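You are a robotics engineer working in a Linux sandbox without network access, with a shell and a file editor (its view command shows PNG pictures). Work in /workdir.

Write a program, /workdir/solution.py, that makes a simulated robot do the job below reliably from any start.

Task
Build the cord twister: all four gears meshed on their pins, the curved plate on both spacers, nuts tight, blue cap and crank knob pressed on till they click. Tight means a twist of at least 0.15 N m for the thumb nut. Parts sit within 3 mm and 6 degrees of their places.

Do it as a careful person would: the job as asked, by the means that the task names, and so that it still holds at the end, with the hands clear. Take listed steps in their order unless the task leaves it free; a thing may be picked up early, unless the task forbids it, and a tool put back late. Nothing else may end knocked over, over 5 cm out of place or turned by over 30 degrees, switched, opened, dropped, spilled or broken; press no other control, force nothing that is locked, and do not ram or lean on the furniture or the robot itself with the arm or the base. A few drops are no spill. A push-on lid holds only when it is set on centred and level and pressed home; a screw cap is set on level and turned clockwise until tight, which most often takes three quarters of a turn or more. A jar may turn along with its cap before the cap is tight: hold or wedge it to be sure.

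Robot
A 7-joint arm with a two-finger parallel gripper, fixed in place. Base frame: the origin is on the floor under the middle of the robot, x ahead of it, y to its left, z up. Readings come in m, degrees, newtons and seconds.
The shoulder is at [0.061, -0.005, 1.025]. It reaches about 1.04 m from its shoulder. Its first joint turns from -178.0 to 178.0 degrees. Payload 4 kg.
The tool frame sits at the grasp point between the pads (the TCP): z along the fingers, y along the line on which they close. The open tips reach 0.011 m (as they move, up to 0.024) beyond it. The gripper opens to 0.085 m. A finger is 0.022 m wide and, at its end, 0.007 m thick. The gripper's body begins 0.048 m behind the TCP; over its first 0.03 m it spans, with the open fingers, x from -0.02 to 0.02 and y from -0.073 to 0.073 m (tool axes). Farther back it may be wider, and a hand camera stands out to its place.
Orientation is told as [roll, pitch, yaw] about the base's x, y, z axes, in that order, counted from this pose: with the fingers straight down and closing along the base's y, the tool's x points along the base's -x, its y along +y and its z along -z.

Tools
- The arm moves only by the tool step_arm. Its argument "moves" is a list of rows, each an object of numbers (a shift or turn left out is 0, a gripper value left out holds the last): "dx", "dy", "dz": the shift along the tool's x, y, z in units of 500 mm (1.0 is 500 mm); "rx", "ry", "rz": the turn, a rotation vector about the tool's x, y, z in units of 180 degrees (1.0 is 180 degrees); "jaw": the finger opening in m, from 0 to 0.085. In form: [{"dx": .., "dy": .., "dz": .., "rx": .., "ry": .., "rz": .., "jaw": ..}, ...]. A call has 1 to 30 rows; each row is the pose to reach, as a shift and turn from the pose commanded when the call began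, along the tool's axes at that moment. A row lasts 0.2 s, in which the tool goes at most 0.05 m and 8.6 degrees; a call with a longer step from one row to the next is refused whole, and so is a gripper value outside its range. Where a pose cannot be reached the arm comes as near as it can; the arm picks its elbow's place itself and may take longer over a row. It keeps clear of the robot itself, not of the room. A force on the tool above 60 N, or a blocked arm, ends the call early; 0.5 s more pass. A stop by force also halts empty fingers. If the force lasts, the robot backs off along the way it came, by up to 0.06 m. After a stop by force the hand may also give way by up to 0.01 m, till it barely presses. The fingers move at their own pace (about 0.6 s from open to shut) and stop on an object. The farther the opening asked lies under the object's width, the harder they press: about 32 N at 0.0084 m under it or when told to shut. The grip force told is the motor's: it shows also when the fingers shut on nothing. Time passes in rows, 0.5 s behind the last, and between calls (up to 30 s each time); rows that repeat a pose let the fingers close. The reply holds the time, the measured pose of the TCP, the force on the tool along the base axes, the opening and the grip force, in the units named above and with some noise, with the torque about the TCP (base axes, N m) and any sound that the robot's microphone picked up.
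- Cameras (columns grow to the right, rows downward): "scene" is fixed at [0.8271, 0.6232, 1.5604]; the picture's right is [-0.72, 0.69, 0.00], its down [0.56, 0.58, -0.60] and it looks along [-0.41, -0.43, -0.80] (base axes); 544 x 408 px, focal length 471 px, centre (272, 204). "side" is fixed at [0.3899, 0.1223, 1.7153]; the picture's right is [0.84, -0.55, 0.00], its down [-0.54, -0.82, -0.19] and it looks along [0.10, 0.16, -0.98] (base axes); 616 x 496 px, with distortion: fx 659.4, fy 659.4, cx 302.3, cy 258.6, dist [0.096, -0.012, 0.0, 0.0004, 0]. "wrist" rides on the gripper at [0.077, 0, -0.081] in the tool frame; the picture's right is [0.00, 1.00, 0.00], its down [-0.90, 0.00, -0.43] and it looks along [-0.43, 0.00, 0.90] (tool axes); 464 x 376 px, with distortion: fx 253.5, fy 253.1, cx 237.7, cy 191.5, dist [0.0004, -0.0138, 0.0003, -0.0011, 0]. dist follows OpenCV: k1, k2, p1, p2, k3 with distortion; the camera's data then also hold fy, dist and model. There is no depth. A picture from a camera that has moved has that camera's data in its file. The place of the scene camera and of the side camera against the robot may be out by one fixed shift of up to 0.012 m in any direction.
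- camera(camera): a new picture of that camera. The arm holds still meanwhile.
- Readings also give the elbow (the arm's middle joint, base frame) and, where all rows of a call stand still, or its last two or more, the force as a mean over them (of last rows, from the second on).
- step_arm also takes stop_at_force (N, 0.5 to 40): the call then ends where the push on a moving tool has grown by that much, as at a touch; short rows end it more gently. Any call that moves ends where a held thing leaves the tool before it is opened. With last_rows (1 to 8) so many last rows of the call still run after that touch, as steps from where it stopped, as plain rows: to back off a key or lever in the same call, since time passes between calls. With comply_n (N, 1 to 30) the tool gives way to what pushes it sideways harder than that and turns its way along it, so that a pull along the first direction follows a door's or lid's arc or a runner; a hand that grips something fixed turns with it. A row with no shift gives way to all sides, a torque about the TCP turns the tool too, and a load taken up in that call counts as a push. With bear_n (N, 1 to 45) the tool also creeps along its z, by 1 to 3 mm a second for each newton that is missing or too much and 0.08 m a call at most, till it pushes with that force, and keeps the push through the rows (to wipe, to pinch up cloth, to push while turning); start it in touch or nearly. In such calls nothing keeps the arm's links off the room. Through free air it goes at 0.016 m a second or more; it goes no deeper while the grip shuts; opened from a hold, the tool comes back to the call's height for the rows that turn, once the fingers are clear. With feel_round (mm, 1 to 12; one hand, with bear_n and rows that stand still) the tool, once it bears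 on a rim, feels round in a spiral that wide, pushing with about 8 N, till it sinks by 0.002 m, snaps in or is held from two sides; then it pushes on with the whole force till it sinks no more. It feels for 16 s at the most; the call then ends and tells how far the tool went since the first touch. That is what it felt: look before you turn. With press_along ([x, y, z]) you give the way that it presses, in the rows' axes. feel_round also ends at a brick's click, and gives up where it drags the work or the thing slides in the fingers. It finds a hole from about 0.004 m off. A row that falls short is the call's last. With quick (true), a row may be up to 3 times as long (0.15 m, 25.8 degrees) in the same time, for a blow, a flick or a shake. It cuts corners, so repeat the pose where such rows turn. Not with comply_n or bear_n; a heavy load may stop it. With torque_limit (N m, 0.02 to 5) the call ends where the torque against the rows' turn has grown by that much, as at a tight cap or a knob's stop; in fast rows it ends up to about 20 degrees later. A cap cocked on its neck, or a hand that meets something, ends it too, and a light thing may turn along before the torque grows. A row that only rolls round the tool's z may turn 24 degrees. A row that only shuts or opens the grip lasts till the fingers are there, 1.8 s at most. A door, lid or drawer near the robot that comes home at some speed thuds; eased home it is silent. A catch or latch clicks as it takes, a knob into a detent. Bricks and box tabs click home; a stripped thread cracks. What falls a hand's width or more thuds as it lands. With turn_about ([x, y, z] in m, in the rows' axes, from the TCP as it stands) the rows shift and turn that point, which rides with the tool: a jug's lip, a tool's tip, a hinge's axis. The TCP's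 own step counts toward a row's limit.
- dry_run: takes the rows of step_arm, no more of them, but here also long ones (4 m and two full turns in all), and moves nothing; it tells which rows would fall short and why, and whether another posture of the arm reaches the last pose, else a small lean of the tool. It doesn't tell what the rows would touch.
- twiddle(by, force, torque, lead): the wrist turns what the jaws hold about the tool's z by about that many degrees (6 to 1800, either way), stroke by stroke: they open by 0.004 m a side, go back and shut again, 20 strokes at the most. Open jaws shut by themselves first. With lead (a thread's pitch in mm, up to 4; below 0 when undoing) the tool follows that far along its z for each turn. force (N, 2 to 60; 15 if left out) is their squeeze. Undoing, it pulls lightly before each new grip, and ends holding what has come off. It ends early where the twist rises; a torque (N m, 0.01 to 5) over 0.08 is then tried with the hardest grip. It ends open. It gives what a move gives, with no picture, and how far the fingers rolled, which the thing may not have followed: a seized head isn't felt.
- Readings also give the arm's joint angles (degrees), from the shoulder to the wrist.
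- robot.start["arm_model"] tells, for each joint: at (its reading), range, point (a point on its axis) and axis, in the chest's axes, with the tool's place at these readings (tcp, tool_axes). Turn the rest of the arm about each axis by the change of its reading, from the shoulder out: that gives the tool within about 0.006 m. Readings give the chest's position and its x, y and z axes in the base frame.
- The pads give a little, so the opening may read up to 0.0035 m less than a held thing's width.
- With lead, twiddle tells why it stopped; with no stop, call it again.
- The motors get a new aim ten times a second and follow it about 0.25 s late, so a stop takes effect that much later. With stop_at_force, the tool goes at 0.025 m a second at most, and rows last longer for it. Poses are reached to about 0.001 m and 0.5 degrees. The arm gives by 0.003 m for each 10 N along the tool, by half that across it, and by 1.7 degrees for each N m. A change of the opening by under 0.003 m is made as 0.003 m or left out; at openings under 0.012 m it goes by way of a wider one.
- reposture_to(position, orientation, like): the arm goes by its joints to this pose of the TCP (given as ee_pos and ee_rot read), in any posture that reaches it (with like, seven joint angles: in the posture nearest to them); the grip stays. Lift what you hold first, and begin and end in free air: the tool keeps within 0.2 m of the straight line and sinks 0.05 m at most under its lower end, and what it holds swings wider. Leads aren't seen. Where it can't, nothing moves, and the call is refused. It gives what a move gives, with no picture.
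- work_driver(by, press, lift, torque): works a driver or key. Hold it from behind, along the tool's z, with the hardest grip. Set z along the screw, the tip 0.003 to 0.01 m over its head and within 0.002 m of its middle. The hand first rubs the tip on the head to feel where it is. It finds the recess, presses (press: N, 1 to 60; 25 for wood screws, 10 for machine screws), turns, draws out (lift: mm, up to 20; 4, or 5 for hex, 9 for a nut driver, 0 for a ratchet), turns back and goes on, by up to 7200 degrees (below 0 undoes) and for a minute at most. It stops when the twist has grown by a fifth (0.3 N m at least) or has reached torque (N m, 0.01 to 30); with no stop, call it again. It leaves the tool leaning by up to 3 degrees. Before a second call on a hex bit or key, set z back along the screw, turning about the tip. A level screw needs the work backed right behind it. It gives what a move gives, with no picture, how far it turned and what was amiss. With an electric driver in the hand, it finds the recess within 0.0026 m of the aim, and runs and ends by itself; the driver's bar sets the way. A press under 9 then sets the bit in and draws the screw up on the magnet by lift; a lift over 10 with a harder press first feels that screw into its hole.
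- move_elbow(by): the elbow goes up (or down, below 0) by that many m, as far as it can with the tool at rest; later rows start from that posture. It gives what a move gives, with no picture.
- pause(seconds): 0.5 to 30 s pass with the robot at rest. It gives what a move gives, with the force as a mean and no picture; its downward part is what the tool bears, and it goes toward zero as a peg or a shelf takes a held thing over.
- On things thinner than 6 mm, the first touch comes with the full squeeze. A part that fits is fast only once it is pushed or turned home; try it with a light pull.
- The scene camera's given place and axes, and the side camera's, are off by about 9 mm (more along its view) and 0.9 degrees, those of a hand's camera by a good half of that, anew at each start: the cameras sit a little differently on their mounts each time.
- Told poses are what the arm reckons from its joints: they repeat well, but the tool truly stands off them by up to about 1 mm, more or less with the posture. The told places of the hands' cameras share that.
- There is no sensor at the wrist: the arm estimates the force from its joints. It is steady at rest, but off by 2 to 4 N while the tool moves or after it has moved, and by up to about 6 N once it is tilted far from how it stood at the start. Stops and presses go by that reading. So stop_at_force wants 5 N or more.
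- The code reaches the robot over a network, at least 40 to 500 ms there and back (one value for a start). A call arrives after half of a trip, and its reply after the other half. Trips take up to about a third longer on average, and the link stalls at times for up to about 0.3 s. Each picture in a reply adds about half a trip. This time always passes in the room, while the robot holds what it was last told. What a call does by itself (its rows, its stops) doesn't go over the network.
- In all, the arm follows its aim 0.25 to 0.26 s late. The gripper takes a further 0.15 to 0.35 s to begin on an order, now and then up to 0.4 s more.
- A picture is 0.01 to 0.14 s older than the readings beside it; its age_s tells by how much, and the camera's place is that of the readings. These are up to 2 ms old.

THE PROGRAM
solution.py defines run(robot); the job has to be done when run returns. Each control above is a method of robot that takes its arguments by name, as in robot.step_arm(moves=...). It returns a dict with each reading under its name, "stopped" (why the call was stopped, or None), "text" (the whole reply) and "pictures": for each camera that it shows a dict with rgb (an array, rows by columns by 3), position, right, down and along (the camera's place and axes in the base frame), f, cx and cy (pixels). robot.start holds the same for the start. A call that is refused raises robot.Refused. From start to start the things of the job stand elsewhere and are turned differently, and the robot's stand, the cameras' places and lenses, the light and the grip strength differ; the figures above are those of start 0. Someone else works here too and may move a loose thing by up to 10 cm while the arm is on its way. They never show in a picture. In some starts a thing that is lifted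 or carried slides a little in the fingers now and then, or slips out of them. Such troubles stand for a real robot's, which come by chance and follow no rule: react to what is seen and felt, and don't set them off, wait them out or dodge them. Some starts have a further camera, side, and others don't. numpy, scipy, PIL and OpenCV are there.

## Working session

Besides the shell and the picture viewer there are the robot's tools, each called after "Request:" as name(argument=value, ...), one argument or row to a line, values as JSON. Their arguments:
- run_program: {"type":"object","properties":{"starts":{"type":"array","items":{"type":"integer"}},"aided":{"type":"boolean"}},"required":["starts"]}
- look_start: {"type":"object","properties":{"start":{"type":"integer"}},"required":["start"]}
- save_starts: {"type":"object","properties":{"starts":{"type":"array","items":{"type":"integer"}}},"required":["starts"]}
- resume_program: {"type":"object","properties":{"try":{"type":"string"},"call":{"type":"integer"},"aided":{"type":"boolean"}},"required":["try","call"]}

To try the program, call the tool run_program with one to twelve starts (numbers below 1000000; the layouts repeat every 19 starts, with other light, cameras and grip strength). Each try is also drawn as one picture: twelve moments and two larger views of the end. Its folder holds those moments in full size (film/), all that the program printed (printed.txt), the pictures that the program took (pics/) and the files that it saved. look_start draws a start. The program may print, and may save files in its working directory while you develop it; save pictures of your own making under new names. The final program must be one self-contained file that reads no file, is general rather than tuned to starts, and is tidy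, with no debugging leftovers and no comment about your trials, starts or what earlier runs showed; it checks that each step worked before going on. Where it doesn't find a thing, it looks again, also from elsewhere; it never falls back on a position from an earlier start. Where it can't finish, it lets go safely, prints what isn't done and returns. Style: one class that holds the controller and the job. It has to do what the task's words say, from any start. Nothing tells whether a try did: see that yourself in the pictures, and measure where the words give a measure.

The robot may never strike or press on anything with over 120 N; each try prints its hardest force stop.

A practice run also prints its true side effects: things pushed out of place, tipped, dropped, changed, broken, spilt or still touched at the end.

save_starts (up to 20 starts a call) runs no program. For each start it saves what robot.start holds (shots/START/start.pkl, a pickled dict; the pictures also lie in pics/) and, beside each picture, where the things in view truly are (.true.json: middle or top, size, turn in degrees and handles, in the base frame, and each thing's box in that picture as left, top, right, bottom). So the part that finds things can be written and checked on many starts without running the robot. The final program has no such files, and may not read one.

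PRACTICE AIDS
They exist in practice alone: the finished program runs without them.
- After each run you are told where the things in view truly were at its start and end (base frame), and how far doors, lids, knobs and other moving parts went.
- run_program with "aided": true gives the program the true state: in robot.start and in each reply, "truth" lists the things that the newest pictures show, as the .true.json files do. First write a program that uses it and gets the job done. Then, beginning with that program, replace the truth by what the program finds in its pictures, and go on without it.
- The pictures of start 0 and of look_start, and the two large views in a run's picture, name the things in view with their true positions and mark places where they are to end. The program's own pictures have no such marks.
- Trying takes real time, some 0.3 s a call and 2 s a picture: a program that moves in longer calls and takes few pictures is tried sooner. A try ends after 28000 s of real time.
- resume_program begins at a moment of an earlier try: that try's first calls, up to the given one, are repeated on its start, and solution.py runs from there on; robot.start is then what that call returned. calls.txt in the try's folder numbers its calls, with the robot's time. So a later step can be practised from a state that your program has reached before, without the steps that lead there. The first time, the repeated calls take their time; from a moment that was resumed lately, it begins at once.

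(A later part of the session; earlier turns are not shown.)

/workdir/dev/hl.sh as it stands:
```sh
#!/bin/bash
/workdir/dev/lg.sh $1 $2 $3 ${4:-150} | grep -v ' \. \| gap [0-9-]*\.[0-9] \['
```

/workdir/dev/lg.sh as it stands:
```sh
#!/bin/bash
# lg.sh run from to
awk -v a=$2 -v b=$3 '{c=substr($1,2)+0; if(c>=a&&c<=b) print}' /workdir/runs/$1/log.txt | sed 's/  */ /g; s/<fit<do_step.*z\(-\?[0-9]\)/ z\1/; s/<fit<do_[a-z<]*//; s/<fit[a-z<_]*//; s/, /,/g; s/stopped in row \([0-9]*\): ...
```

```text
truly, at the end (base frame, m): twister base middle [0.49, 0.419, 0.788], turned -45.0 degrees; big red gear middle [0.482, 0.41, 0.796], turned -135.0 degrees; white hook gear middle [0.533, 0.41, 0.805], turned -18.0 degrees; white hook gear middle [0.481, 0.462, 0.805], turned 145.0 degrees; white hook gear middle [0.518, 0.448, 0.805], turned -46.0 degrees; black spacer middle [0.441, 0.446, 0.788], turned -136.0 degrees; black spacer middle [0.517, 0.37, 0.788], turned -55.0 degrees; curved keeper plate middle [0.499, 0.428, 0.797], turned -45.0 degrees; thumb nut middle [0.441, 0.446, 0.814], turned -86.0 degrees; thumb nut middle [0.518, 0.37, 0.814], turned -30.0 degrees; blue hub cap middle [0.481, 0.41, 0.818], turned 44.0 degrees; crank knob middle [0.593, 0.616, 0.759], turned -176.0 degrees; winder crank middle [0.641, 0.527, 0.837], turned to 0.0 degrees (shut 0.0, open 360.0); counter key middle [0.543, 0.588, 0.807], slid to -0.0 (shut 0.0, open 0.005); winder spindle middle [0.718, 0.605, 0.838], turned to 0.0 degrees (shut 0.0, open 360.0); number wheel middle [0.524, 0.601, 0.777], turned to -0.0 degrees (shut 0.0, open 360.0)
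truly, parts that move: counter key slides from 0 (shut) to 5 (open) mm: -0 at the start, -0 to -0 on the way, -0 at the end; number wheel turns from 0 (shut) to 360 (open) degrees: -0 at the start, -0 to -0 on the way, -0 at the end; winder crank turns from 0 (shut) to 360 (open) degrees: 0 at the start, 0 to 0 on the way, 0 at the end; yellow weft row slides from 0 (shut) to 90 (open) mm: 60 at the start, 60 to 60 on the way, 60 at the end; winder spindle turns from 0 (shut) to 360 (open) degrees: 0 at the start, 0 to 0 on the way, 0 at the end; kitchen scale tare button slides from 0 (shut) to 2 (open) mm: -0 at the start, -0 to -0 on the way, -0 at the end
white hook gear: test drop of the white hook gear
white hook gear: the white hook gear isn't where it was
curved plate: test drop of the curved plate
thumb nut: the thumb nut slipped out of the fingers
crank knob: test drop of the crank knob
crank knob: no crank knob was found that can be taken
crank knob: no crank knob was found that can be taken
crank knob: no crank knob was found that can be taken
crank knob: no crank knob was found that can be taken
crank knob: no crank knob was found that can be taken
crank knob: no crank knob was found that can be taken
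crank knob: no crank knob was found that can be taken
crank knob: no crank knob was found that can be taken
Not done, as the crank knob couldn't be fitted. Still to be fitted: crank knob.

start 351: the program ran to its end; ended at 1243 s after 823 calls; force stops 0; side effects: none; picture: runs/029_start351/film.png
truly, at the start (base frame, m): twister base middle [0.489, 0.348, 0.788], turned -45.0 degrees; big red gear middle [0.308, 0.605, 0.764], turned -146.0 degrees; white hook gear middle [0.678, 0.109, 0.773], turned -65.0 degrees; white hook gear middle [0.543, 0.454, 0.778], turned 54.0 degrees; white hook gear middle [0.532, 0.157, 0.782], turned 157.0 degrees; black spacer middle [0.426, 0.57, 0.757], turned -68.0 degrees; black spacer middle [0.252, 0.444, 0.766], turned -175.0 degrees; curved keeper plate middle [0.647, 0.223, 0.77], turned -135.0 degrees; thumb nut middle [0.43, 0.274, 0.766], turned 174.0 degrees; thumb nut middle [0.623, 0.056, 0.757], turned 134.0 degrees; blue hub cap middle [0.26, 0.398, 0.757], turned 132.0 degrees; crank knob middle [0.385, 0.271, 0.758], turned -122.0 degrees; grey felt board middle [0.484, 0.343, 0.76], turned -45.0 degrees
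truly, at the end (base frame, m): twister base middle [0.49, 0.348, 0.788], turned -45.0 degrees; big red gear middle [0.482, 0.34, 0.796], turned -134.0 degrees; white hook gear middle [0.518, 0.376, 0.805], turned -10.0 degrees; white hook gear middle [0.534, 0.34, 0.805], turned 124.0 degrees; white hook gear middle [0.482, 0.391, 0.805], turned -145.0 degrees; black spacer middle [0.518, 0.299, 0.788], turned -133.0 degrees; black spacer middle [0.442, 0.375, 0.788], turned -97.0 degrees; curved keeper plate middle [0.5, 0.357, 0.797], turned -45.0 degrees; thumb nut middle [0.442, 0.376, 0.814], turned -88.0 degrees; thumb nut middle [0.518, 0.299, 0.814], turned 110.0 degrees; blue hub cap middle [0.482, 0.339, 0.818], turned 138.0 degrees; crank knob middle [0.465, 0.322, 0.813], turned 166.0 degrees; grey felt board middle [0.485, 0.343, 0.76], turned -45.0 degrees; counter key middle [0.543, 0.518, 0.807], slid to -0.0 (shut 0.0, open 0.005); number wheel middle [0.525, 0.53, 0.777], turned to -0.0 degrees (shut 0.0, open 360.0); row counter middle [0.53, 0.53, 0.775], turned -45.0 degrees
truly, parts that move: counter key slides from 0 (shut) to 5 (open) mm: -0 at the start, -0 to -0 on the way, -0 at the end; number wheel turns from 0 (shut) to 360 (open) degrees: -0 at the start, -0 to -0 on the way, -0 at the end; winder crank turns from 0 (shut) to 360 (open) degrees: 0 at the start, 0 to 0 on the way, 0 at the end; yellow weft row slides from 0 (shut) to 90 (open) mm: 60 at the start, 60 to 60 on the way, 60 at the end; winder spindle turns from 0 (shut) to 360 (open) degrees: 0 at the start, 0 to 0 on the way, 0 at the end; kitchen scale tare button slides from 0 (shut) to 2 (open) mm: -0 at the start, -0 to -0 on the way, -0 at the end
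white hook gear: the white hook gear isn't where it was
white hook gear: test drop of the white hook gear
white hook gear: test drop of the white hook gear
white hook gear: test drop of the white hook gear
black spacer: test drop of the black spacer
thumb nut: test drop of the thumb nut
The cord twister is built.
```

```bash
cd /workdir; grep -h "END real" runs/029_*/log.txt | tr '\n' ' '; echo; grep -n "STEP curved\|STEP thumb" runs/029_start347/log.txt | head -3; a=$(grep "STEP curved" runs/029_start347/log.txt | cut -d' ' -f1 | tr -d c); b=$(grep "STEP thumb nut 0" runs/029_start347/log.txt | cut -d' ' -f1 | tr -d c); dev/hl.sh 029_start347 $a $b 190
```

```text
c724 t1348 END real 2748 rss 369 c731 t1141 END real 2039 rss 349 c1440 t2081 END real 3587 rss 367 c1047 t1736 END real 2757 rss 362 c1252 t1775 END real 2968 rss 361 c783 t1135 END real 2245 rss 361 c683 t973 END real 1645 rss 356 c1098 t2074 END real 3059 rss 372 c614 t1314 END real 2509 rss 368 c993 t1659 END real 2713 rss 370 c1084 t1603 END real 2738 rss 363 c818 t1243 END real 2286 rss 358 
385:c405 t750 ==== STEP curved plate 0 real 1208
784:c829 t1601 ==== STEP thumb nut 0 real 2654
859:c911 t1736 ==== STEP thumb nut 1 real 2783
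c405 t750 REFIT True [66. 66. 75. 73. 75. 66.] [-0.1 -0.1 0.4] yaw -0.1 phase -0.1
c405 t750 SEEN p122 black spacer 0.79 [-0.4 -0.3 -0. ] err [ 0.7 -0.4 1. ] tilt 0/0
c405 t750 ==== STEP curved plate 0 real 1208
c414 t765 LOCATE p124 curved plate 0.93 merit 1.67 err [ 0.4 -0.4 0.2] tilt 0/0 yaw -0.2
c414 t765 PLAN 1.36 0/3 > 0/71 gap 11.00 fit t0 w30
c420 t777 PICK p126 0.93 moved [-0.4 0. -0.2] err [ 0.1 -0.3 0. ] tilt 0/0 yaw -0.0 w 32.1 miss [-0.1 0.3 -0. ] [-0.1 -0.1 -0. ]
c421 t778 TESTDROP curved plate 9 12
c422 t782 #### RECOVER 1
c449 t809 REFIT True [67. 64. 69. 56. 55. 50.] [ 0.2 0. -0.4] yaw -0.0 phase 1.1
c449 t809 STOCK cap:65/91@169,496 knob:61/85@96,652 nut:62/74@599,395 nut:57/49@411,251 late:37/59@318,496 knob:32/37@434,820 knob:50/17@276,479 nut:26/37@542,376 nut:28/34@513,372 nut:27/32
c458 t839 REFIT True [60. 62. 59. 64. 70. 73.] [ 0. -0.3 0.6] yaw 0.1 phase -0.0
c458 t839 SEEN p142 curved plate 0.15 [-0.2 0.5 0.2] err [-12.7 26.5 -8.7] tilt 1/29 yaw 6.2
c467 t854 LOCATE p144 curved plate 0.52 merit 0.97 err [0.9 0. 0.5] tilt 29/29 yaw 0.3
c467 t854 PLAN 3.28 21/23 > -9/29 gap 11.00 fit t0 w30
c473 t869 PICK p146 0.82 moved [-0.5 0. -0.1] err [0.4 0.1 0.4] tilt 29/29 yaw 0.3 w 32.3 miss [-0.6 0.1 0.4] [ 0.5 0.4 -0.3]
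c476 t872 REFIT True [82. 32.] [-0.2 0.4 -0.4] yaw 0.2 phase -0.9
c478 t874 HOLD p148 0.27 slid 0.40 SLID far 3.80 [ 2.4 0.6 -1.4] [ 1.5 -0.3 -0. ] err [ -1.2 3. -11.9] tilt 1/24 yaw -1.5
c478 t874 REFIT False [34. 4.] [0. 0. 0.] yaw 0.0 phase 0.0
c478 t874 REFIT False [33. 3.] [0. 0. 0.] yaw 0.0 phase 0.0
c478 t874 #### RECOVER 2
c483 t882 HOLD p149 0.21 slid 0.16 far 0.71 [ 0. -0.2 0.3] [-0.3 0.5 0.1] err [ 2.7 6.4 -10.4] tilt 29/46 yaw -11.8
c515 t921 REFIT True [68. 58. 66. 47. 65. 46.] [-0.1 -0.2 -0.5] yaw -0.4 phase -1.6
c515 t921 STOCK cap:73/90@169,496 knob:72/80@96,652 nut:61/75@411,269 nut:57/77@599,395 late:63/70@319,490 nut:33/37@169,700
c524 t959 REFIT True [58. 63. 54. 54. 58. 65.] [-0. -0.5 0.6] yaw 0.1 phase -0.0
c524 t959 SEEN p165 curved plate 0.23 [-0.5 0.2 0.6] err [-15.4 29.5 -9.5] tilt 1/22 yaw -1.4
c533 t972 LOCATE p167 curved plate 0.69 merit 1.35 err [0.8 0.5 0.4] tilt 23/22 yaw -0.3
c533 t972 PLAN 3.51 12/30 > -9/29 gap 11.00 fit t0 w30
c539 t984 PICK p169 0.94 moved [-0.2 -0.1 -0.1] err [0.6 0.4 0.2] tilt 23/22 yaw -0.3 w 32.1 miss [ 0.2 -0.7 -0.3] [ 0.2 0.3 -0.1]
c542 t988 REFIT True [76. 25.] [ 0.2 0.4 -0.7] yaw 0.2 phase 6.4
c544 t990 HOLD p171 0.23 slid 0.30 SLID far 8.82 [ 3.2 1. -3. ] [ 1.5 -6.3 1.9] err [-1.4 -1.3 -1.4] tilt 6/3 yaw 5.0
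c544 t990 REFIT True [75. 62.] [-0.3 -0.9 -0.1] yaw -0.2 phase -6.8
c560 t1051 #### RECOVER 3
c564 t1055 HOLD p172 0.35 slid 0.66 SLID far 7.54 [ 2.3 -0.1 -0.5] [1.3 2.2 4.2] err [ 0.1 0.1 -0. ] tilt 25/25 yaw 0.0
c599 t1097 REFIT True [67. 62. 61. 42. 45. 38.] [-0.1 0.7 -0.3] yaw -0.1 phase -3.1
c599 t1097 STOCK cap:68/90@169,496 knob:63/84@96,652 nut:67/78@598,395 nut:63/74@410,269 late:54/74@319,490 knob:42/37@347,435 nut:33/46@169,700 nut:25/37@83,669
c607 t1134 REFIT True [60. 60. 59. 50. 62. 64.] [ 0.1 -0.1 1.4] yaw 0.1 phase -0.1
c607 t1134 SEEN p190 curved plate 0.24 [-0.2 0.1 1.6] err [-16.3 29.4 -7.8] tilt 1/22 yaw -0.2
c616 t1146 LOCATE p192 curved plate 0.68 merit 1.29 err [-0.2 0.3 0.5] tilt 23/22 yaw 0.4
c616 t1146 PLAN 2.71 22/30 > 0/29 gap 11.00 fit t0 w30
c622 t1158 PICK p194 0.92 moved [ 0. 0. -0.3] err [-0.2 0.3 0.2] tilt 23/22 yaw 0.4 w 32.3 miss [ 0.3 0.3 -0.6] [-0. 0. -0.1]
c625 t1162 REFIT True [68. 67.] [ 0.1 0.1 -0.4] yaw -0.2 phase -0.2
c627 t1164 HOLD p196 0.24 slid 0.38 SLID far 8.16 [ 5.6 0.8 -1.6] [2.3 0.6 1.2] err [-1.2 1.1 -0.4] tilt 2/3 yaw 4.6
c627 t1164 REFIT True [73. 66.] [ 0. -0.2 -0.3] yaw -0.1 phase 0.4
c644 t1232 #### RECOVER 4
c648 t1236 HOLD p197 0.39 slid 0.41 SLID far 10.47 [-1. 0.5 -5. ] [ 3.9 -6.2 3.4] err [ 0.3 0.3 -2.7] tilt 17/20 yaw 0.1
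c679 t1270 REFIT True [67. 65. 65. 42. 42. 38.] [-0. 0.4 -0.1] yaw 0.1 phase 4.8
c679 t1270 STOCK cap:67/92@168,496 knob:67/81@96,652 nut:67/76@598,395 late:56/74@318,490 nut:59/50@407,257 nut:38/45@169,700 knob:49/20@342,433 nut:33/29@540,380 cap:26/34@376,558 nut:27/31
c688 t1312 REFIT True [54. 61. 59. 45. 56. 62.] [ 0.1 -0.4 1. ] yaw -0.1 phase 0.1
c688 t1312 SEEN p213 curved plate 0.25 [-0.1 0.4 1. ] err [-16. 28.5 -5.4] tilt 1/19 yaw 1.9
c697 t1326 LOCATE p215 curved plate 0.68 merit 1.31 err [ 0.2 -0. 0.4] tilt 19/19 yaw 0.1
c697 t1326 PLAN 4.72 -24/-65 > -9/-67 gap 11.00 fit t0 w30
c703 t1339 PICK p217 0.93 moved [ 0.1 0.2 -0.2] err [0.3 0.2 0.2] tilt 19/19 yaw 0.0 w 30.8 miss [-0.5 -0.1 -0.7] [ 0.2 -0.1 -0. ]
c706 t1342 REFIT True [67. 68.] [-0.6 0.6 -0.5] yaw -0.4 phase 1.3
c708 t1344 HOLD p219 0.32 slid 0.35 SLID far 6.98 [ 4.7 -0.3 1.9] [ 1.7 2.6 -2. ] err [ 0.7 -0.4 0.1] tilt 4/4 yaw -2.2
c708 t1344 REFIT True [68. 61.] [ 0.4 -0.7 -0.6] yaw 0.6 phase -1.4
c724 t1406 #### RECOVER 5
c728 t1410 HOLD p220 0.21 slid 0.34 SLID far 19.16 [ 1. -0.6 -0.5] [ 0.5 15.9 -1.8] err [-0.2 0.5 0.4] tilt 22/21 yaw -0.5
c759 t1447 REFIT True [67. 56. 65. 44. 59. 45.] [ 1.1 -0.5 0.3] yaw 0.3 phase 0.1
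c759 t1447 STOCK cap:75/88@169,496 knob:70/81@96,652 nut:62/77@599,395 late:51/64@314,486 nut:60/44@407,260 nut:46/37@169,699 knob:42/17@347,472 knob:52/06@351,739 cap:26/29@548,532
c768 t1489 REFIT True [61. 67. 59. 54. 61. 62.] [-0.1 -0.5 0.8] yaw -0.0 phase 0.1
c768 t1489 SEEN p236 curved plate 0.25 [-0.2 0.5 3.5] err [-13.3 32.3 0.9] tilt 0/20 yaw 7.1
c777 t1502 LOCATE p238 curved plate 0.66 merit 1.16 err [-0. 0.2 0.3] tilt 20/20 yaw -0.2
c777 t1502 PLAN 5.17 -19/-132 > 0/-100 gap 11.00 stage t0 w30
c783 t1516 PICK p240 0.83 moved [ 0.2 0.3 -0.2] err [0.3 0.3 0.1] tilt 20/20 yaw -0.6 w 32.1 miss [ 0. -0.9 -0.3] [-0.1 -0. -0.2]
c787 t1521 HOLD p241 0.57 slid 0.69 SLID far 5.90 [-2.3 -0.9 0.5] [-0.4 1. 3. ] err [0.6 0.1 0.5] tilt 1/1 yaw -0.3
c799 t1538 LOCATE p243 curved plate 0.91 merit 2.00 err [-0.1 -0.4 0.3] tilt 5/5 yaw -0.3
c799 t1538 PLAN 2.19 -4/100 > 0/71 gap 11.00 fit t0 w30
c806 t1552 PICK p245 0.89 moved [ 0.1 -0.1 -0.3] err [-0.2 -0.4 0. ] tilt 5/5 yaw 0.0 w 32.1 miss [-0.4 -0.4 0.5] [-0.1 0.1 0.2]
c809 t1556 REFIT True [74. 66.] [-0.7 0.4 -0.2] yaw 0.3 phase -0.1
c811 t1559 HOLD p247 0.22 slid 0.30 SLID far 11.60 [ 3.4 1. -2.1] [ 1. -6.4 4. ] err [0.9 0. 2.2] tilt 6/1 yaw 3.6
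c811 t1559 REFIT True [79. 68.] [ 0.7 -0.1 -0.3] yaw -0.1 phase -0.0
c829 t1601 REFIT True [71. 75. 68. 76. 76. 76.] [-0.1 -0.2 0.4] yaw -0.2 phase 0.2
c829 t1601 SEEN p250 curved plate 0.84 [-0.8 -0. -0.3] err [-0. 0.7 0.8] tilt 4/4 yaw -0.6
c829 t1601 ==== STEP thumb nut 0 real 2654
```

View /workdir/runs/029_start347/film.png

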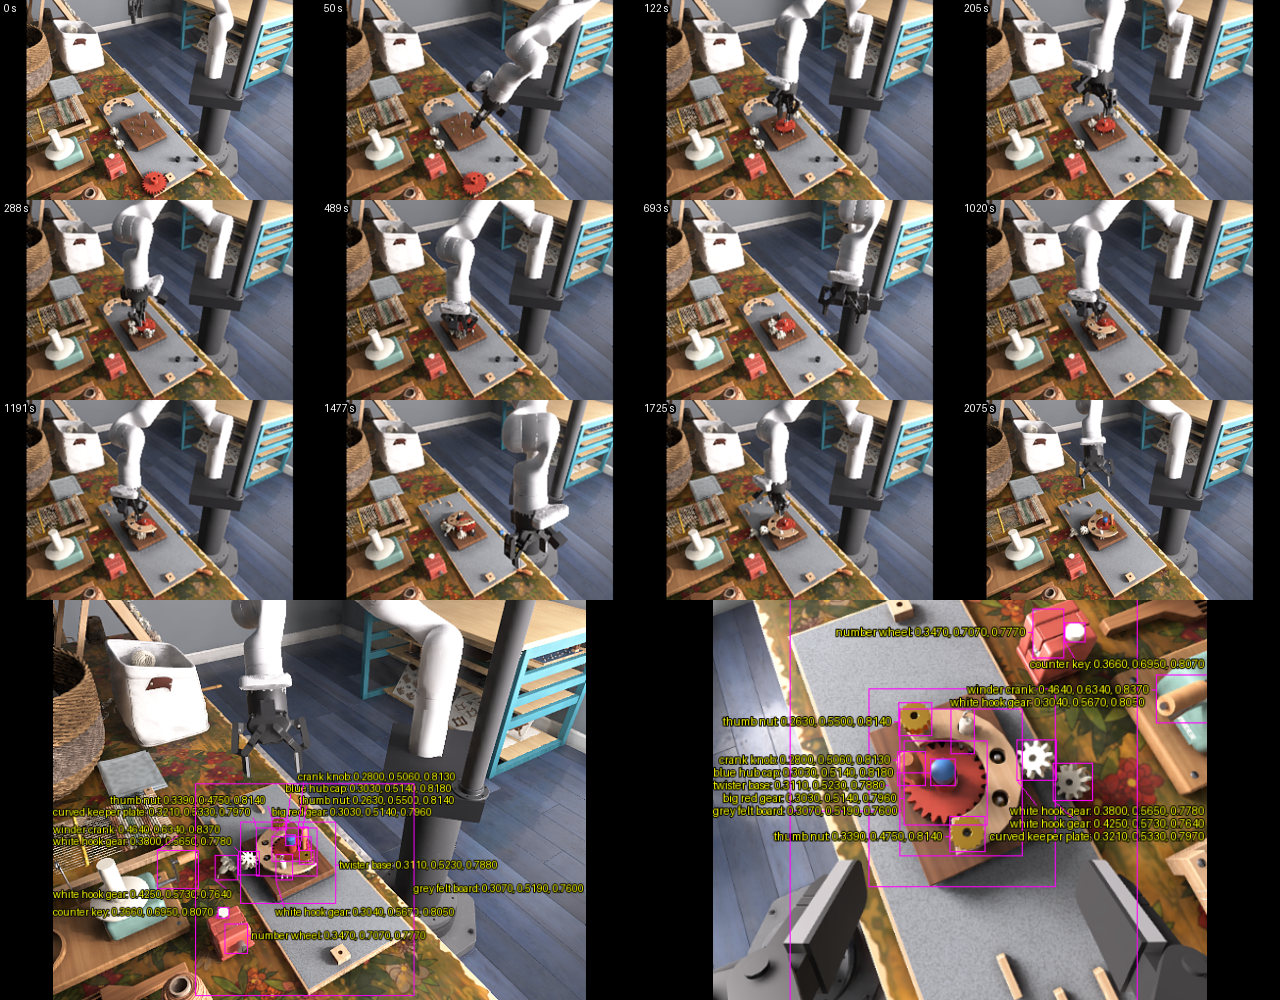

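```bash
cd /workdir; ls; wc -l src/*.py; ls runs 2>/dev/null | tail -5; cat dev/mk.sh
```

```text
__pycache__
dev
mont.py
pics
runs
shots
solution.py
src
start0
tr.py
v
    96 src/a_geom.py
   136 src/b_shape.py
   120 src/c_vision.py
   127 src/d_kit.py
   144 src/e_search.py
   133 src/f_hand.py
    36 src/g_board.py
   191 src/h_relief.py
   187 src/i_spots.py
   347 src/j_plan.py
   851 src/x_job.py
  2368 total
029_start348
029_start349
029_start350
029_start351
doc_start209
#!/bin/bash
# mk.sh final | mk.sh SKIP [resume files]
cd /workdir
if [ "$1" = final ]; then cat src/*.py | grep -vE "^ +self\.last_[a-z]+ = " > solution.py; else cat src/*.py > solution.py; fi
if [ "$1" != final ]; then cat dev/wrap.py >> solution.py; echo "SKIP_TWIDDLE=$1; DROP=${DROP:-0}" >> solution.py; shift; python3 -c "import sys;print('RESUME=',['/workdir/runs/'+a for a in sys.argv[1:]])" "$@" >> solution.py; fi
python3 -m py_compile solution.py && wc -l solution.py; python3 -m pyflakes solution.py 2>/dev/null | head
```

```bash
cd /workdir; sed -n 1,520p src/x_job.py
```

```text
# ---------------------------------------------------------------- the controller and the job

STEPS = [(part_kind, slot) for part_kind in KINDS for slot in range(part_kind.count)]
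ENTRY = {RED_GEAR.name: 36.6, HOOK_GEAR.name: 15.4, SPACER.name: 30, PLATE.name: 33,
         NUT.name: 10, CAP.name: 8, KNOB.name: 9}
FASTENED = (NUT.name, CAP.name, KNOB.name)
NUT_TORQUE = 0.25
ATTEMPTS = 9
SURE = 2.0


class TwisterBuilder:
    """Moves the arm, keeps track of the parts and builds the twister.

    A step that goes wrong raises RuntimeError; the builder then frees its hand, looks at the
    table anew and tries that step again.
    """

    def __init__(self, robot):
        self.robot, self.troubles = robot, (RuntimeError, ValueError, cv2.error, robot.Refused)
        joints = robot.start["arm_model"]["point"]
        self.shoulder = (np.array(robot.start["chest position"])
                         + np.r_[joints[0][:2], joints[1][2]] @ np.array(robot.start["chest axes"]))
        self.mount, self.offsets, self.table = MOUNT, [], frame()
        self.white = np.full((MAP_SIZE[0], 3), 170, np.float32)
        self.board = self.base = self.heights = self.held = None
        self.loose, self.fitted, self.phase = [], [], -90.0
        self.todo, self.attempt, self.clicked = list(STEPS), 0, False
        self.read(robot.start)

    # ------------------------------------------------------------ moving

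    def read(self, reply):
        self.reply, self.opening = reply, reply["grip_width"]
        axes = Rotation.from_euler("xyz", reply["ee_rot"], degrees=True).as_matrix() @ TOOL_DOWN
        self.tcp = frame(reply["ee_pos"], axes)
        self.clicked |= any(line.startswith("heard") and ("snap" in line or "click" in line)
                            for line in reply["text"].splitlines())
        if self.held and (self.opening < 0.4 * self.held.width or "left the tool" in reply["text"]):
            name, self.held = self.held.kind.name, None
            raise RuntimeError(f"the {name} slipped out of the fingers")

    def follow(self, poses, jaw=None, **options):
        rows = [row(inverse(self.tcp) @ pose) for pose in poses]
        if jaw is not None:
            rows[0]["jaw"] = float(np.clip(jaw, 0, WIDEST))
        self.read(self.robot.step_arm(moves=rows, **options))

    def shift(self, *steps, **options):
        """Rows that shift the tool's aim by so many millimetres along the base's axes."""
        self.follow([shifted(self.tcp, np.array(step) * MM) for step in steps], **options)

    def set_jaw(self, opening):
        self.follow([self.tcp], opening)

    def miss(self, goal):
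        """How far the tool is from a pose; a degree counts as a millimetre."""
        error = inverse(goal) @ self.tcp
        return max(np.linalg.norm(error[:3, 3]), np.linalg.norm(turn_vector(error)) * MM)

    def go(self, goal, jaw=None, stride=45 * MM, settle=0, **options):
        """Goes straight to a pose.  Tells whether nothing stopped the tool."""
        for _ in range(5):
            poses = route(self.tcp, goal, self.shoulder, stride) + [goal] * settle
            self.follow(poses[:24], jaw, **options)
            if self.reply["stopped"] or len(poses) <= 24:
                break
        return not self.reply["stopped"]

    def go_freely(self, goal, jaw=None, **options):
        if not self.go(goal, jaw, **options):
            raise RuntimeError("the hand was stopped on its way")

    def swing_to(self, goal, like):
        """Goes to a pose in a posture like the given one.  Tells whether the arm found a way."""
        angles = Rotation.from_matrix(goal[:3, :3] @ TOOL_DOWN).as_euler("xyz", degrees=True)
        try:
            self.read(self.robot.reposture_to(position=goal[:3, 3].tolist(),
                                              orientation=angles.tolist(), like=like.tolist()))
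        except self.robot.Refused:
            return False
        return True

    def reposture(self, goal, like=None):
        """Goes to a pose by the joints; a part of the way first, where the swing is too wide."""
        like = postures(goal[None], self.shoulder)[1][0] if like is None else like
        for _ in range(4):
            if self.swing_to(goal, like):
                return
            joints, points = np.array(self.reply["joint angles"]), self.outline(self.opening)
            for share in (0.5, 0.35, 0.2):
                between = joints + share * (like - joints)
                halt = self.raised(pose_at(between, self.shoulder), points, 0.17)
                if self.swing_to(halt, between):
                    break
        self.go_freely(goal)

    def outline(self, opening):
        """Points on the hand and on what it holds, in the tool's frame."""
        held = [apply(self.held.hold, self.held.kind.skin[::5])] if self.held else []
        return np.vstack([finger_points(self.opening), finger_points(opening), BULK, *held])

    def raised(self, pose, points, height):
        """The pose, lifted until these points of the hand are so high over the table."""
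        lowest = apply(pose, points)[:, 2].min() - self.table[2, 3]
        return shifted(pose, max(height - lowest, 0) * UP)

    def travel(self, goal, jaw=None):
        """Goes up, across and down to a pose in free air; by the joints where rows would
        strain the wrist."""
        points, room = self.outline(self.opening if jaw is None else jaw), self.room()
        strain, joints = postures(np.array([self.tcp] + route(self.tcp, goal, self.shoulder)),
                                  self.shoulder)
        wrist = np.r_[[self.reply["joint angles"]], joints][:, 4:]
        by_joints = (np.abs(np.diff(wrist, axis=0)).max() > 75 or strain[1:].max() > 2
                     or wrist[:, 1].min() < 0 < wrist[:, 1].max())
        lowest, margin = (0.17, 0.07) if by_joints else (0.07, 0.02)
        for height in np.arange(lowest, 0.25, 0.01):
            up, over = (self.raised(pose, points, height) for pose in (self.tcp, goal))
            path = np.array([up] + route(up, over, self.shoulder, 12 * MM))
            if headroom(path, points, room.to_map, room.wide)[0].min() > margin:
                break
        if self.miss(up) > 3 * MM:
            self.go_freely(up)
        if by_joints:
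            self.reposture(over, joints[-1])
        if not by_joints or jaw is not None:
            self.go_freely(over, jaw)
        if self.miss(goal) > 2 * MM:
            self.go_freely(goal, stride=30 * MM)
        if self.miss(goal) > 8 * MM:
            raise RuntimeError("the arm couldn't get there")

    def rise(self, height):
        """Lifts the hand straight up, till all of it is so high over the table."""
        self.go(self.raised(self.tcp, self.outline(self.opening), height), stride=30 * MM)

    # ------------------------------------------------------------ looking

    def look(self):
        view = make_view(self.robot.camera(camera="wrist")["pictures"]["wrist"])
        view.opening = self.opening
        self.offsets.append((view.told @ inverse(MOUNT))[:3, 3] - self.tcp[:3, 3])
        return self.aligned(view)

    def aligned(self, view):
        """The view with its place, its blind spots and its white as they are known by now."""
        view.hand = shifted(view.told @ inverse(MOUNT), -np.median(self.offsets, 0))
        view.pose = view.hand @ self.mount
        view.white = self.white[cells_of(apply(inverse(self.table) @ view.pose, 0.2 * UP))[1]]
        view.cover = np.float32(np.where(finger_mask(view, self.mount, view.opening, 2), 0, 9))
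        return view

    def along_board(self):
        """The easier of the two yaws that put the hand's x along the board."""
        yaw, easy = heading(self.table[:3, 0]), heading(self.table[:3, 3] - self.shoulder) + 180
        return easy + wrap(yaw - easy, 180)

    def sweep(self, across=0.04, distance=0.28, count=13):
        """Pictures from a row of places along the board."""
        views = []
        for x in 0.06 * (count // 2 - np.arange(count)):
            goal = viewpoint(apply(self.table, [x, across, 0]), distance, self.along_board(), 12,
                             self.shoulder)
            if views or self.heights is None:
                self.go_freely(goal, WIDEST)
            else:
                self.travel(goal, WIDEST)
            views.append(self.look())
        return views

    def board_guesses(self):
        """Where the board may be, by the fixed cameras first and then by looking round."""
        views = [make_view(picture) for picture in self.robot.start["pictures"].values()]
        guesses = [spot_board(view, self.shoulder) for view in views]
        yield from (pose for pose, score in sorted(guesses, key=lambda g: -g[1]) if score > 0.25)
        for bearing in (40, 0, -40, 80, -80):
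            goal = viewpoint(self.shoulder + 0.55 * direction(bearing) - 0.25 * UP, 0.45,
                             bearing + 180, 12, self.shoulder)
            self.reposture(goal)
            pose, score = spot_board(self.look(), self.shoulder)
            if score > 0.25:
                yield pose

    def find_the_work(self):
        for self.table in self.board_guesses():
            try:
                return self.first_survey()
            except self.troubles as trouble:
                print(f"looking for the base: {trouble}")
        raise RuntimeError("the twister's base wasn't found")

    def first_survey(self):
        """Finds the table's height, the base, the parts, and the camera's place on the hand."""
        goal = viewpoint(apply(self.table, [-0.035, 0, 0]), 0.34, self.along_board(), 12,
                         self.shoulder)
        self.reposture(goal)
        pair = [self.look()]
        self.go_freely(shifted(goal, 0.07 * self.table[:3, 0]), WIDEST)
        pair.append(self.look())
        points = stereo_points(*pair, self.table[2, 3] - 0.08, self.table[2, 3] + 0.13)
        if len(points) < 1000:
            raise RuntimeError("no table is to be seen here")
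        self.table[2, 3] = table_level(points)
        views = self.sweep()
        base, score = find_base(self.measure(views[3:10]), self.table)
        if score < 0.5 or not self.calibrate(pair + views, base):
            raise RuntimeError("it isn't to be seen here")
        views = [self.aligned(view) for view in views]
        self.table[2, 3] = self.base[2, 3] - BASE_HEIGHT - BOARD_HEIGHT
        self.board = find_board(views, self.measure(views), self.table)
        if np.linalg.norm((self.board - self.table)[:2, 3]) > 0.03:
            self.table = self.board
            views = self.sweep()
        self.heights = self.measure(views)
        self.take_stock(views)

    def calibrate(self, views, base):
        easy = heading(base[:3, 3] - self.shoulder) + 180
        aside = np.copysign(80, wrap(self.along_board() - easy))
        turned = []
        for yaw, lean in ((aside, -12), (0, 0), (-aside, 25), (-aside, -12)):
            target = base[:3, 3] + (0.03 if lean <= 0 else 0) * direction(easy + yaw)
            self.go_freely(viewpoint(target, 0.19, easy + yaw, lean, self.shoulder))
            turned.append(self.look())
        corners = apply(base, np.c_[box_outline(*BASE_SIZE), np.zeros(4)])
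        alike = [view for view in map(self.aligned, views)
                 if in_sight(view, project(view, corners)).all()]
        if not alike:
            return False
        mount, base, share = calibrate(alike, [self.aligned(view) for view in turned], base)
        if share > 0.3:
            self.mount, self.base = mount, base
        return share > 0.3

    def measure(self, views):
        return merged_heights([stereo_map(a, b, self.table) for a, b in zip(views, views[1:])])

    def survey(self):
        """Looks at the whole table anew; later attempts look from elsewhere."""
        rows = (0.07, 0.31, 15), (0.04, 0.28, 13), (-0.03, 0.25, 13)
        views = self.sweep(*rows[self.attempt % 3])
        self.heights = self.measure(views)
        self.find_base_again(views)
        if self.fitted:
            self.find_crank_hole(best_views(views, self.base[:3, 3]))
        self.take_stock(views)

    def find_base_again(self, views):
        if self.refit(best_views(views, self.base[:3, 3])):
            return
        on_board = within(self.board, BOARD_SIZE, apply(self.table, MAP_GRID), 0.03)
        filled = (self.heights > BOARD_HEIGHT + BASE_HEIGHT - 7 * MM) & on_board
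        pose, _ = find_rectangle(filled, BASE_SIZE, range(0, 180, 2))
        if pose is not None:
            pose = shifted(self.table @ pose, (BOARD_HEIGHT + BASE_HEIGHT) * UP)
            flipped = pose[:3, 0] @ self.base[:3, 0] < 0
            if self.refit(best_views(views, pose[:3, 3]), pose @ spin(180 * flipped), 4):
                return
        raise RuntimeError("the twister's base isn't to be seen")

    def find_crank_hole(self, views):
        """Tells the red gear's turn anew by its crank hole, for its teeth all look alike."""
        views = [covered(view, self.built()[2:]) for view in views]
        phases = self.phase + np.linspace(0, 360, RED_GEAR.teeth, endpoint=False)
        shades = [crank_hole_shade(views, self.base @ seat_of(RED_GEAR, 0, a)) for a in phases]
        if max(shades) > shades[0] + 0.4:
            self.phase = wrap(phases[np.argmax(shades)])

    def take_stock(self, views):
        """Lists what may be the parts that are still to be fitted, the likeliest first.  Later
        attempts try more spots and care less for colour."""
        ground, points = self.ground(), apply(self.table, MAP_GRID)
        measured = np.nan_to_num(self.heights)
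        level = np.clip(measured - MM, ground + 7 * MM, ground + 25 * MM)
        colours = median_map(colours_at(views, points + level[..., None] * UP))
        felt = (within(self.board, BOARD_SIZE, points, -0.01)
                & (np.abs(measured - BOARD_HEIGHT) < 3 * MM))
        self.white = felt_colours(colours, felt)
        views = [self.aligned(view) for view in views]
        built = relief_of(self.table, self.built(), ground)
        rise = measured - np.where(built > BOARD_HEIGHT + MM, cv2.dilate(built, disc(1)), built)
        outside = (np.abs(apply(inverse(self.board), points)[..., :2]) - BOARD_SIZE / 2).max(-1)
        doubt = np.clip((outside - 0.09) * 8, 0, 0.4)
        found, site = [], self.site()
        for part_kind in sorted(KINDS, key=lambda other: -other.radius):
            wanted = self.wanted(part_kind)
            alike = likeness(colours, self.white, part_kind)
            if part_kind is KNOB:
                soft = cv2.GaussianBlur(np.nan_to_num(colours), (0, 0), 1.2)
                alike = np.fmax(alike, likeness(soft, self.white, KNOB))
            alike = alike ** (3 / (3 + self.attempt))
            count = wanted + 3 + self.attempt if wanted else 0
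            doubt += relief_of(self.table, [part for part in found if part.merit > 1.25]) > 0
            for merit, spot, rotation in likely_spots(part_kind, alike, rise, doubt, count):
                seeing = best_views(views, apply(self.table, spot + 0.01 * UP))
                if merit > 0.15 and len(seeing) > 1:
                    part = identify(seeing, part_kind, spot, self.table[:3, :3] @ rotation,
                                    site, 12 * MM)
                    part.merit = merit + part.score
                    found.append(part)
        self.loose = []
        for part in sorted(found, key=lambda part: -part.merit):
            taken = self.is_fitted(part) or any(overlap(part, other) for other in self.loose)
            if part.merit > 0.55 and not taken:
                self.loose.append(part)

    def close_views(self, point, lean=12):
        """Three pictures of a point from near by, which also renew the heights round it."""
        easy = heading(point - self.shoulder) + 180
        room = make_room(self.table, self.relief(), self.shoulder, 5)
        fingers = finger_points(WIDEST) + 15 * MM * UP
        choices = []
        for distance, yaw in product((0.17, 0.21, 0.26), (0, 45, -45, 90, -90)):
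            middle = viewpoint(point, distance, easy + yaw, lean, self.shoulder)
            poses = np.array([middle @ frame([0, y * MM, 0]) for y in range(-45, 46, 15)])
            choices.append((hand_cost(poses, fingers, room).max() + 10 * distance + abs(yaw) / 200,
                            -distance, poses[::3]))
        views = []
        for pose in min(choices, key=lambda choice: choice[:2])[2]:
            if views:
                self.go_freely(pose)
            else:
                self.travel(pose, WIDEST)
            views.append(self.look())
        layers = [stereo_map(a, b, self.table) for a, b in zip(views, views[1:])]
        near = np.linalg.norm((apply(self.table, MAP_GRID) - point)[..., :2], axis=2) < 0.09
        self.heights = np.where(near, merged_heights(layers + [self.heights]), self.heights)
        return views

    def refit(self, views, base=None, slack=1):
        """Fits the base and the red gear's turn to the views.  Tells whether the base is there."""
        base = self.base if base is None else base
        parts = self.built(base)[1:]
        held = [[Record(kind=self.held.kind, pose=view.hand @ self.held.hold)] if self.held else []
                for view in views]
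        bare = [covered(view, parts + extra) for view, extra in zip(views, held)]
        geared = [covered(view, parts[1:] + extra) for view, extra in zip(views, held) if parts]

        def layout(x):
            placed = nudged(base, x)
            gear = placed @ seat_of(RED_GEAR, 0, self.phase + x[6])
            return ([(view, BASE_SOLIDS, inverse(view.pose) @ placed) for view in bare]
                    + [(view, RED_GEAR.solids, inverse(view.pose) @ gear) for view in geared])

        sag = 4 if self.held and lean_of(self.tcp) > 40 else 1
        sigma = [1.5 * slack, 1.5 * slack, 0.3 * sag, 0.1 * sag, 0.1 * sag, slack, 5]
        reaches = (12, 10, 8, 6, 5, 3.5, 2.5, 2, 1.5, 1.5)[0 if slack > 1 else 4:]
        values, shares = fit_edges(layout, np.zeros(7), sigma, reaches) if views else (0, [np.nan])
        for start in values + np.outer((-5, 5), np.eye(7)[6]) if geared else ():
            other = fit_edges(layout, start, sigma, reaches[-3:])
            if np.nansum(other[1]) > np.nansum(shares) + 0.06 * len(views):
                values, shares = other
        self.last_shares = shares
        if np.isnan(shares).all() or np.nanmean(shares) < 0.36:
            return False
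        self.base, self.phase = nudged(base, values), self.phase + values[6]
        return True

    # ------------------------------------------------------------ what is where

    def wanted(self, part_kind):
        return part_kind.count - sum(part.kind is part_kind for part in self.fitted)

    def seat(self, part):
        return self.base @ seat_of(part.kind, part.slot, self.phase)

    def built(self, base=None):
        """The base's pins and the parts on them."""
        base = self.base if base is None else base
        return [Record(kind=PINS, pose=base)] + [
            Record(kind=part.kind, pose=base @ seat_of(part.kind, part.slot, self.phase))
            for part in self.fitted]

    def is_fitted(self, part):
        """Whether a find is just one of the parts that are on their pins already."""
        return any(other.kind is part.kind and overlap(part, other) for other in self.built())

    def likely(self, part_kind):
        return [part for part in self.loose if part.kind is part_kind][:self.wanted(part_kind)]

    def ground(self):
        return ground_of(self.table, self.board, self.base)

    def site(self):
        return Record(table=self.table, heights=self.heights,
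                      ground=relief_of(self.table, self.built()[1:], self.ground()))

    def relief(self, without=None, least=0.0):
        """The heights of all that stands on the table, but for one part and for unknown things
        lower than least; on the base, any part would stand out farther than a gear's blur."""
        parts = self.built() + sum(map(self.likely, KINDS), [])
        parts = [part for part in parts if part is not without]
        others = relief_of(self.table, parts, self.ground())
        known = relief_of(self.table, [without] if without else [], others)
        clutter = clutter_of(self.heights, known)
        least = np.maximum(least, (self.ground() + 12 * MM) * (self.ground() > BASE_HEIGHT))
        return np.maximum(others, clutter * (clutter > least))

    def room(self, without=None):
        return make_room(self.table, self.relief(without), self.shoulder)

    def forget(self, part):
        """Takes a part off the list and off the map; whatever it rested on stays."""
        self.loose = [other for other in self.loose if other is not part]
        under = cv2.dilate(relief_of(self.table, [part]), disc(3))
        bottom = float(apply(inverse(self.table) @ part.pose, part.kind.skin)[:, 2].min())
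        self.heights = np.where((under > 0) & (self.heights < under + 6 * MM),
                                np.fmin(self.heights, np.maximum(self.ground(), bottom)),
                                self.heights)

    def note(self, part):
        """Puts a part that is known for sure at the head of the list."""
        part.merit = SURE
        self.loose = [part] + [other for other in self.loose
                               if other is not part and not overlap(part, other)]

    # ------------------------------------------------------------ taking and setting down

    def locate(self, part):
        """Looks closely at a part and renews its pose.  Tells whether it is there."""
        middle = apply(part.pose, part.kind.middle)
        views = self.close_views(middle)
        spot, site = apply(inverse(self.table), middle), self.site()
        found = identify(views, part.kind, spot, part.pose[:3, :3], site, 10 * MM)
        found = polished(views, found, site)
        if found.score < 0.6:
            wider = identify(views, part.kind, spot, part.pose[:3, :3], site, 24 * MM)
            found = max(found, wider, key=lambda fit: fit.score)
        self.last_found = found, views
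        least = max(0.54 - 0.04 * self.attempt - 0.06 * (part.merit >= SURE), 0.42)
        there = found.score > least and not self.is_fitted(found)
        if there:
            part.pose = found.pose
            self.note(part)
        return there

    def plan_for(self, part, slot):
        """The next move of a part: to its seat, to the felt, or out of a tight spot.  Failing
        these, the fingers may go closer to things and feel their way, or at last nudge it."""
        room, place = self.room(part), self.base @ seat_of(part.kind, slot, self.phase)
        spots = free_spots(self.table, self.board, room.bare, part.kind)
        move = plan_move(part, place, room, spots)
        if not move or move.way == "stage" and move.cost > 5:
            move = plan_drag(part, room, self.heights) or move
        snug = make_room(self.table, self.relief(part, 14 * MM), self.shoulder, 0)
        move = move or plan_move(part, place, snug, spots)
        return move or (plan_nudge(part, room, self.heights) if self.attempt > 1 else None)

    def choose(self, part_kind, slot):
        """Finds a part of this kind that can be moved, and how."""
        unfound = self.wanted(part_kind)
        for part in [part for part in self.loose if part.kind is part_kind]:
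            if not unfound or not any(part is other for other in self.loose):
                continue
            if not self.locate(part):
                self.loose = [other for other in self.loose if other is not part]
                if part.merit > 1:
                    raise RuntimeError(f"the {part_kind.name} isn't where it was")
                continue
            unfound -= 1
            move = self.plan_for(part, slot)
            if move:
                part.pose = move.start
                return part, move
        raise RuntimeError(f"no {part_kind.name} was found that can be taken")

    def last_look_at(self, part):
        """The part's pose as the hand sees it from where it is, unless something hides it."""
        middle = apply(inverse(self.table) @ part.pose, part.kind.middle)
        others = Record(skin=relief_points(self.relief(part), middle, middle[2] + 12 * MM))
        view = covered(self.look(), [Record(kind=others, pose=self.table)])
        core = apply(inverse(view.pose) @ part.pose, part.kind.core)
        self.last_pre = view, part.pose, -1
        if in_sight(view, pixels(view, core), core[:, 2]).mean() < 0.5:
            return part.pose
        spinning = 3 if part.kind.teeth or tilt_of(part.pose) > 10 or part.kind is PLATE else 0.01
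        pose, score = refine_pose([view], part.kind, part.pose, (2, 2, 0.2, 0.01, 0.01, spinning),
                                  (5, 3.5, 2.5, 2, 1.5, 1.5), part.kind.rough)
        self.last_pre = view, pose, score
        if score < 0.35:
            raise RuntimeError(f"the {part.kind.name} is no longer there")
        return pose

    def reach_for(self, part, move):
        """Brings the opened fingers down to a part; lengthwise, where teeth may overhang them.
        Returns the pose that was aimed at."""
        opening = move.width + move.gap
        points, room = self.outline(opening), self.room()
        hover = part.pose @ move.grasp @ frame(-40 * MM * UP)
        clearance, = headroom(hover[None], points, room.to_map, room.loose)
        self.travel(shifted(hover, max(15 * MM - clearance[0], 12 * MM) * UP), opening)
        goal = self.last_look_at(part) @ move.grasp
        clearance, = headroom(goal[None], finger_points(move.width, 2), room.to_map, room.tight)
        back = -1.5 * goal[:3, 2] if is_toppled(part) else UP
        self.go_freely(shifted(goal, np.clip(5 * MM - clearance[0], 15 * MM, 45 * MM) * back),
                       stride=15 * MM, settle=1)
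        self.go(goal, stride=10 * MM, settle=1, stop_at_force=8)
        self.last_miss = inverse(goal) @ self.tcp
        if self.miss(goal) > 3 * MM:
            raise RuntimeError(f"the fingers met something beside the {part.kind.name}")
        return goal

    def drag(self, part, move):
        self.reach_for(part, move)
        step = (move.target - move.start)[:3, 3] / MM
        self.shift(*np.outer(np.clip(np.arange(-5, 22) / 20, 0, 1), step), bear_n=6)
        self.go(shifted(self.tcp, 30 * MM * UP), stride=8 * MM)
        self.forget(part)
        self.note(Record(kind=part.kind, pose=move.target))

    def pick(self, part, move):
        part_kind, goal = part.kind, self.reach_for(part, move)
        self.set_jaw(0)
        if abs(self.opening - move.width) > 4 * MM:
            self.set_jaw(max(move.width + move.gap, self.opening + 6 * MM))
            raise RuntimeError(f"the fingers missed the {part_kind.name}")
        along = (inverse(goal) @ self.tcp)[:3, 3] * [1, 0, 1]
```

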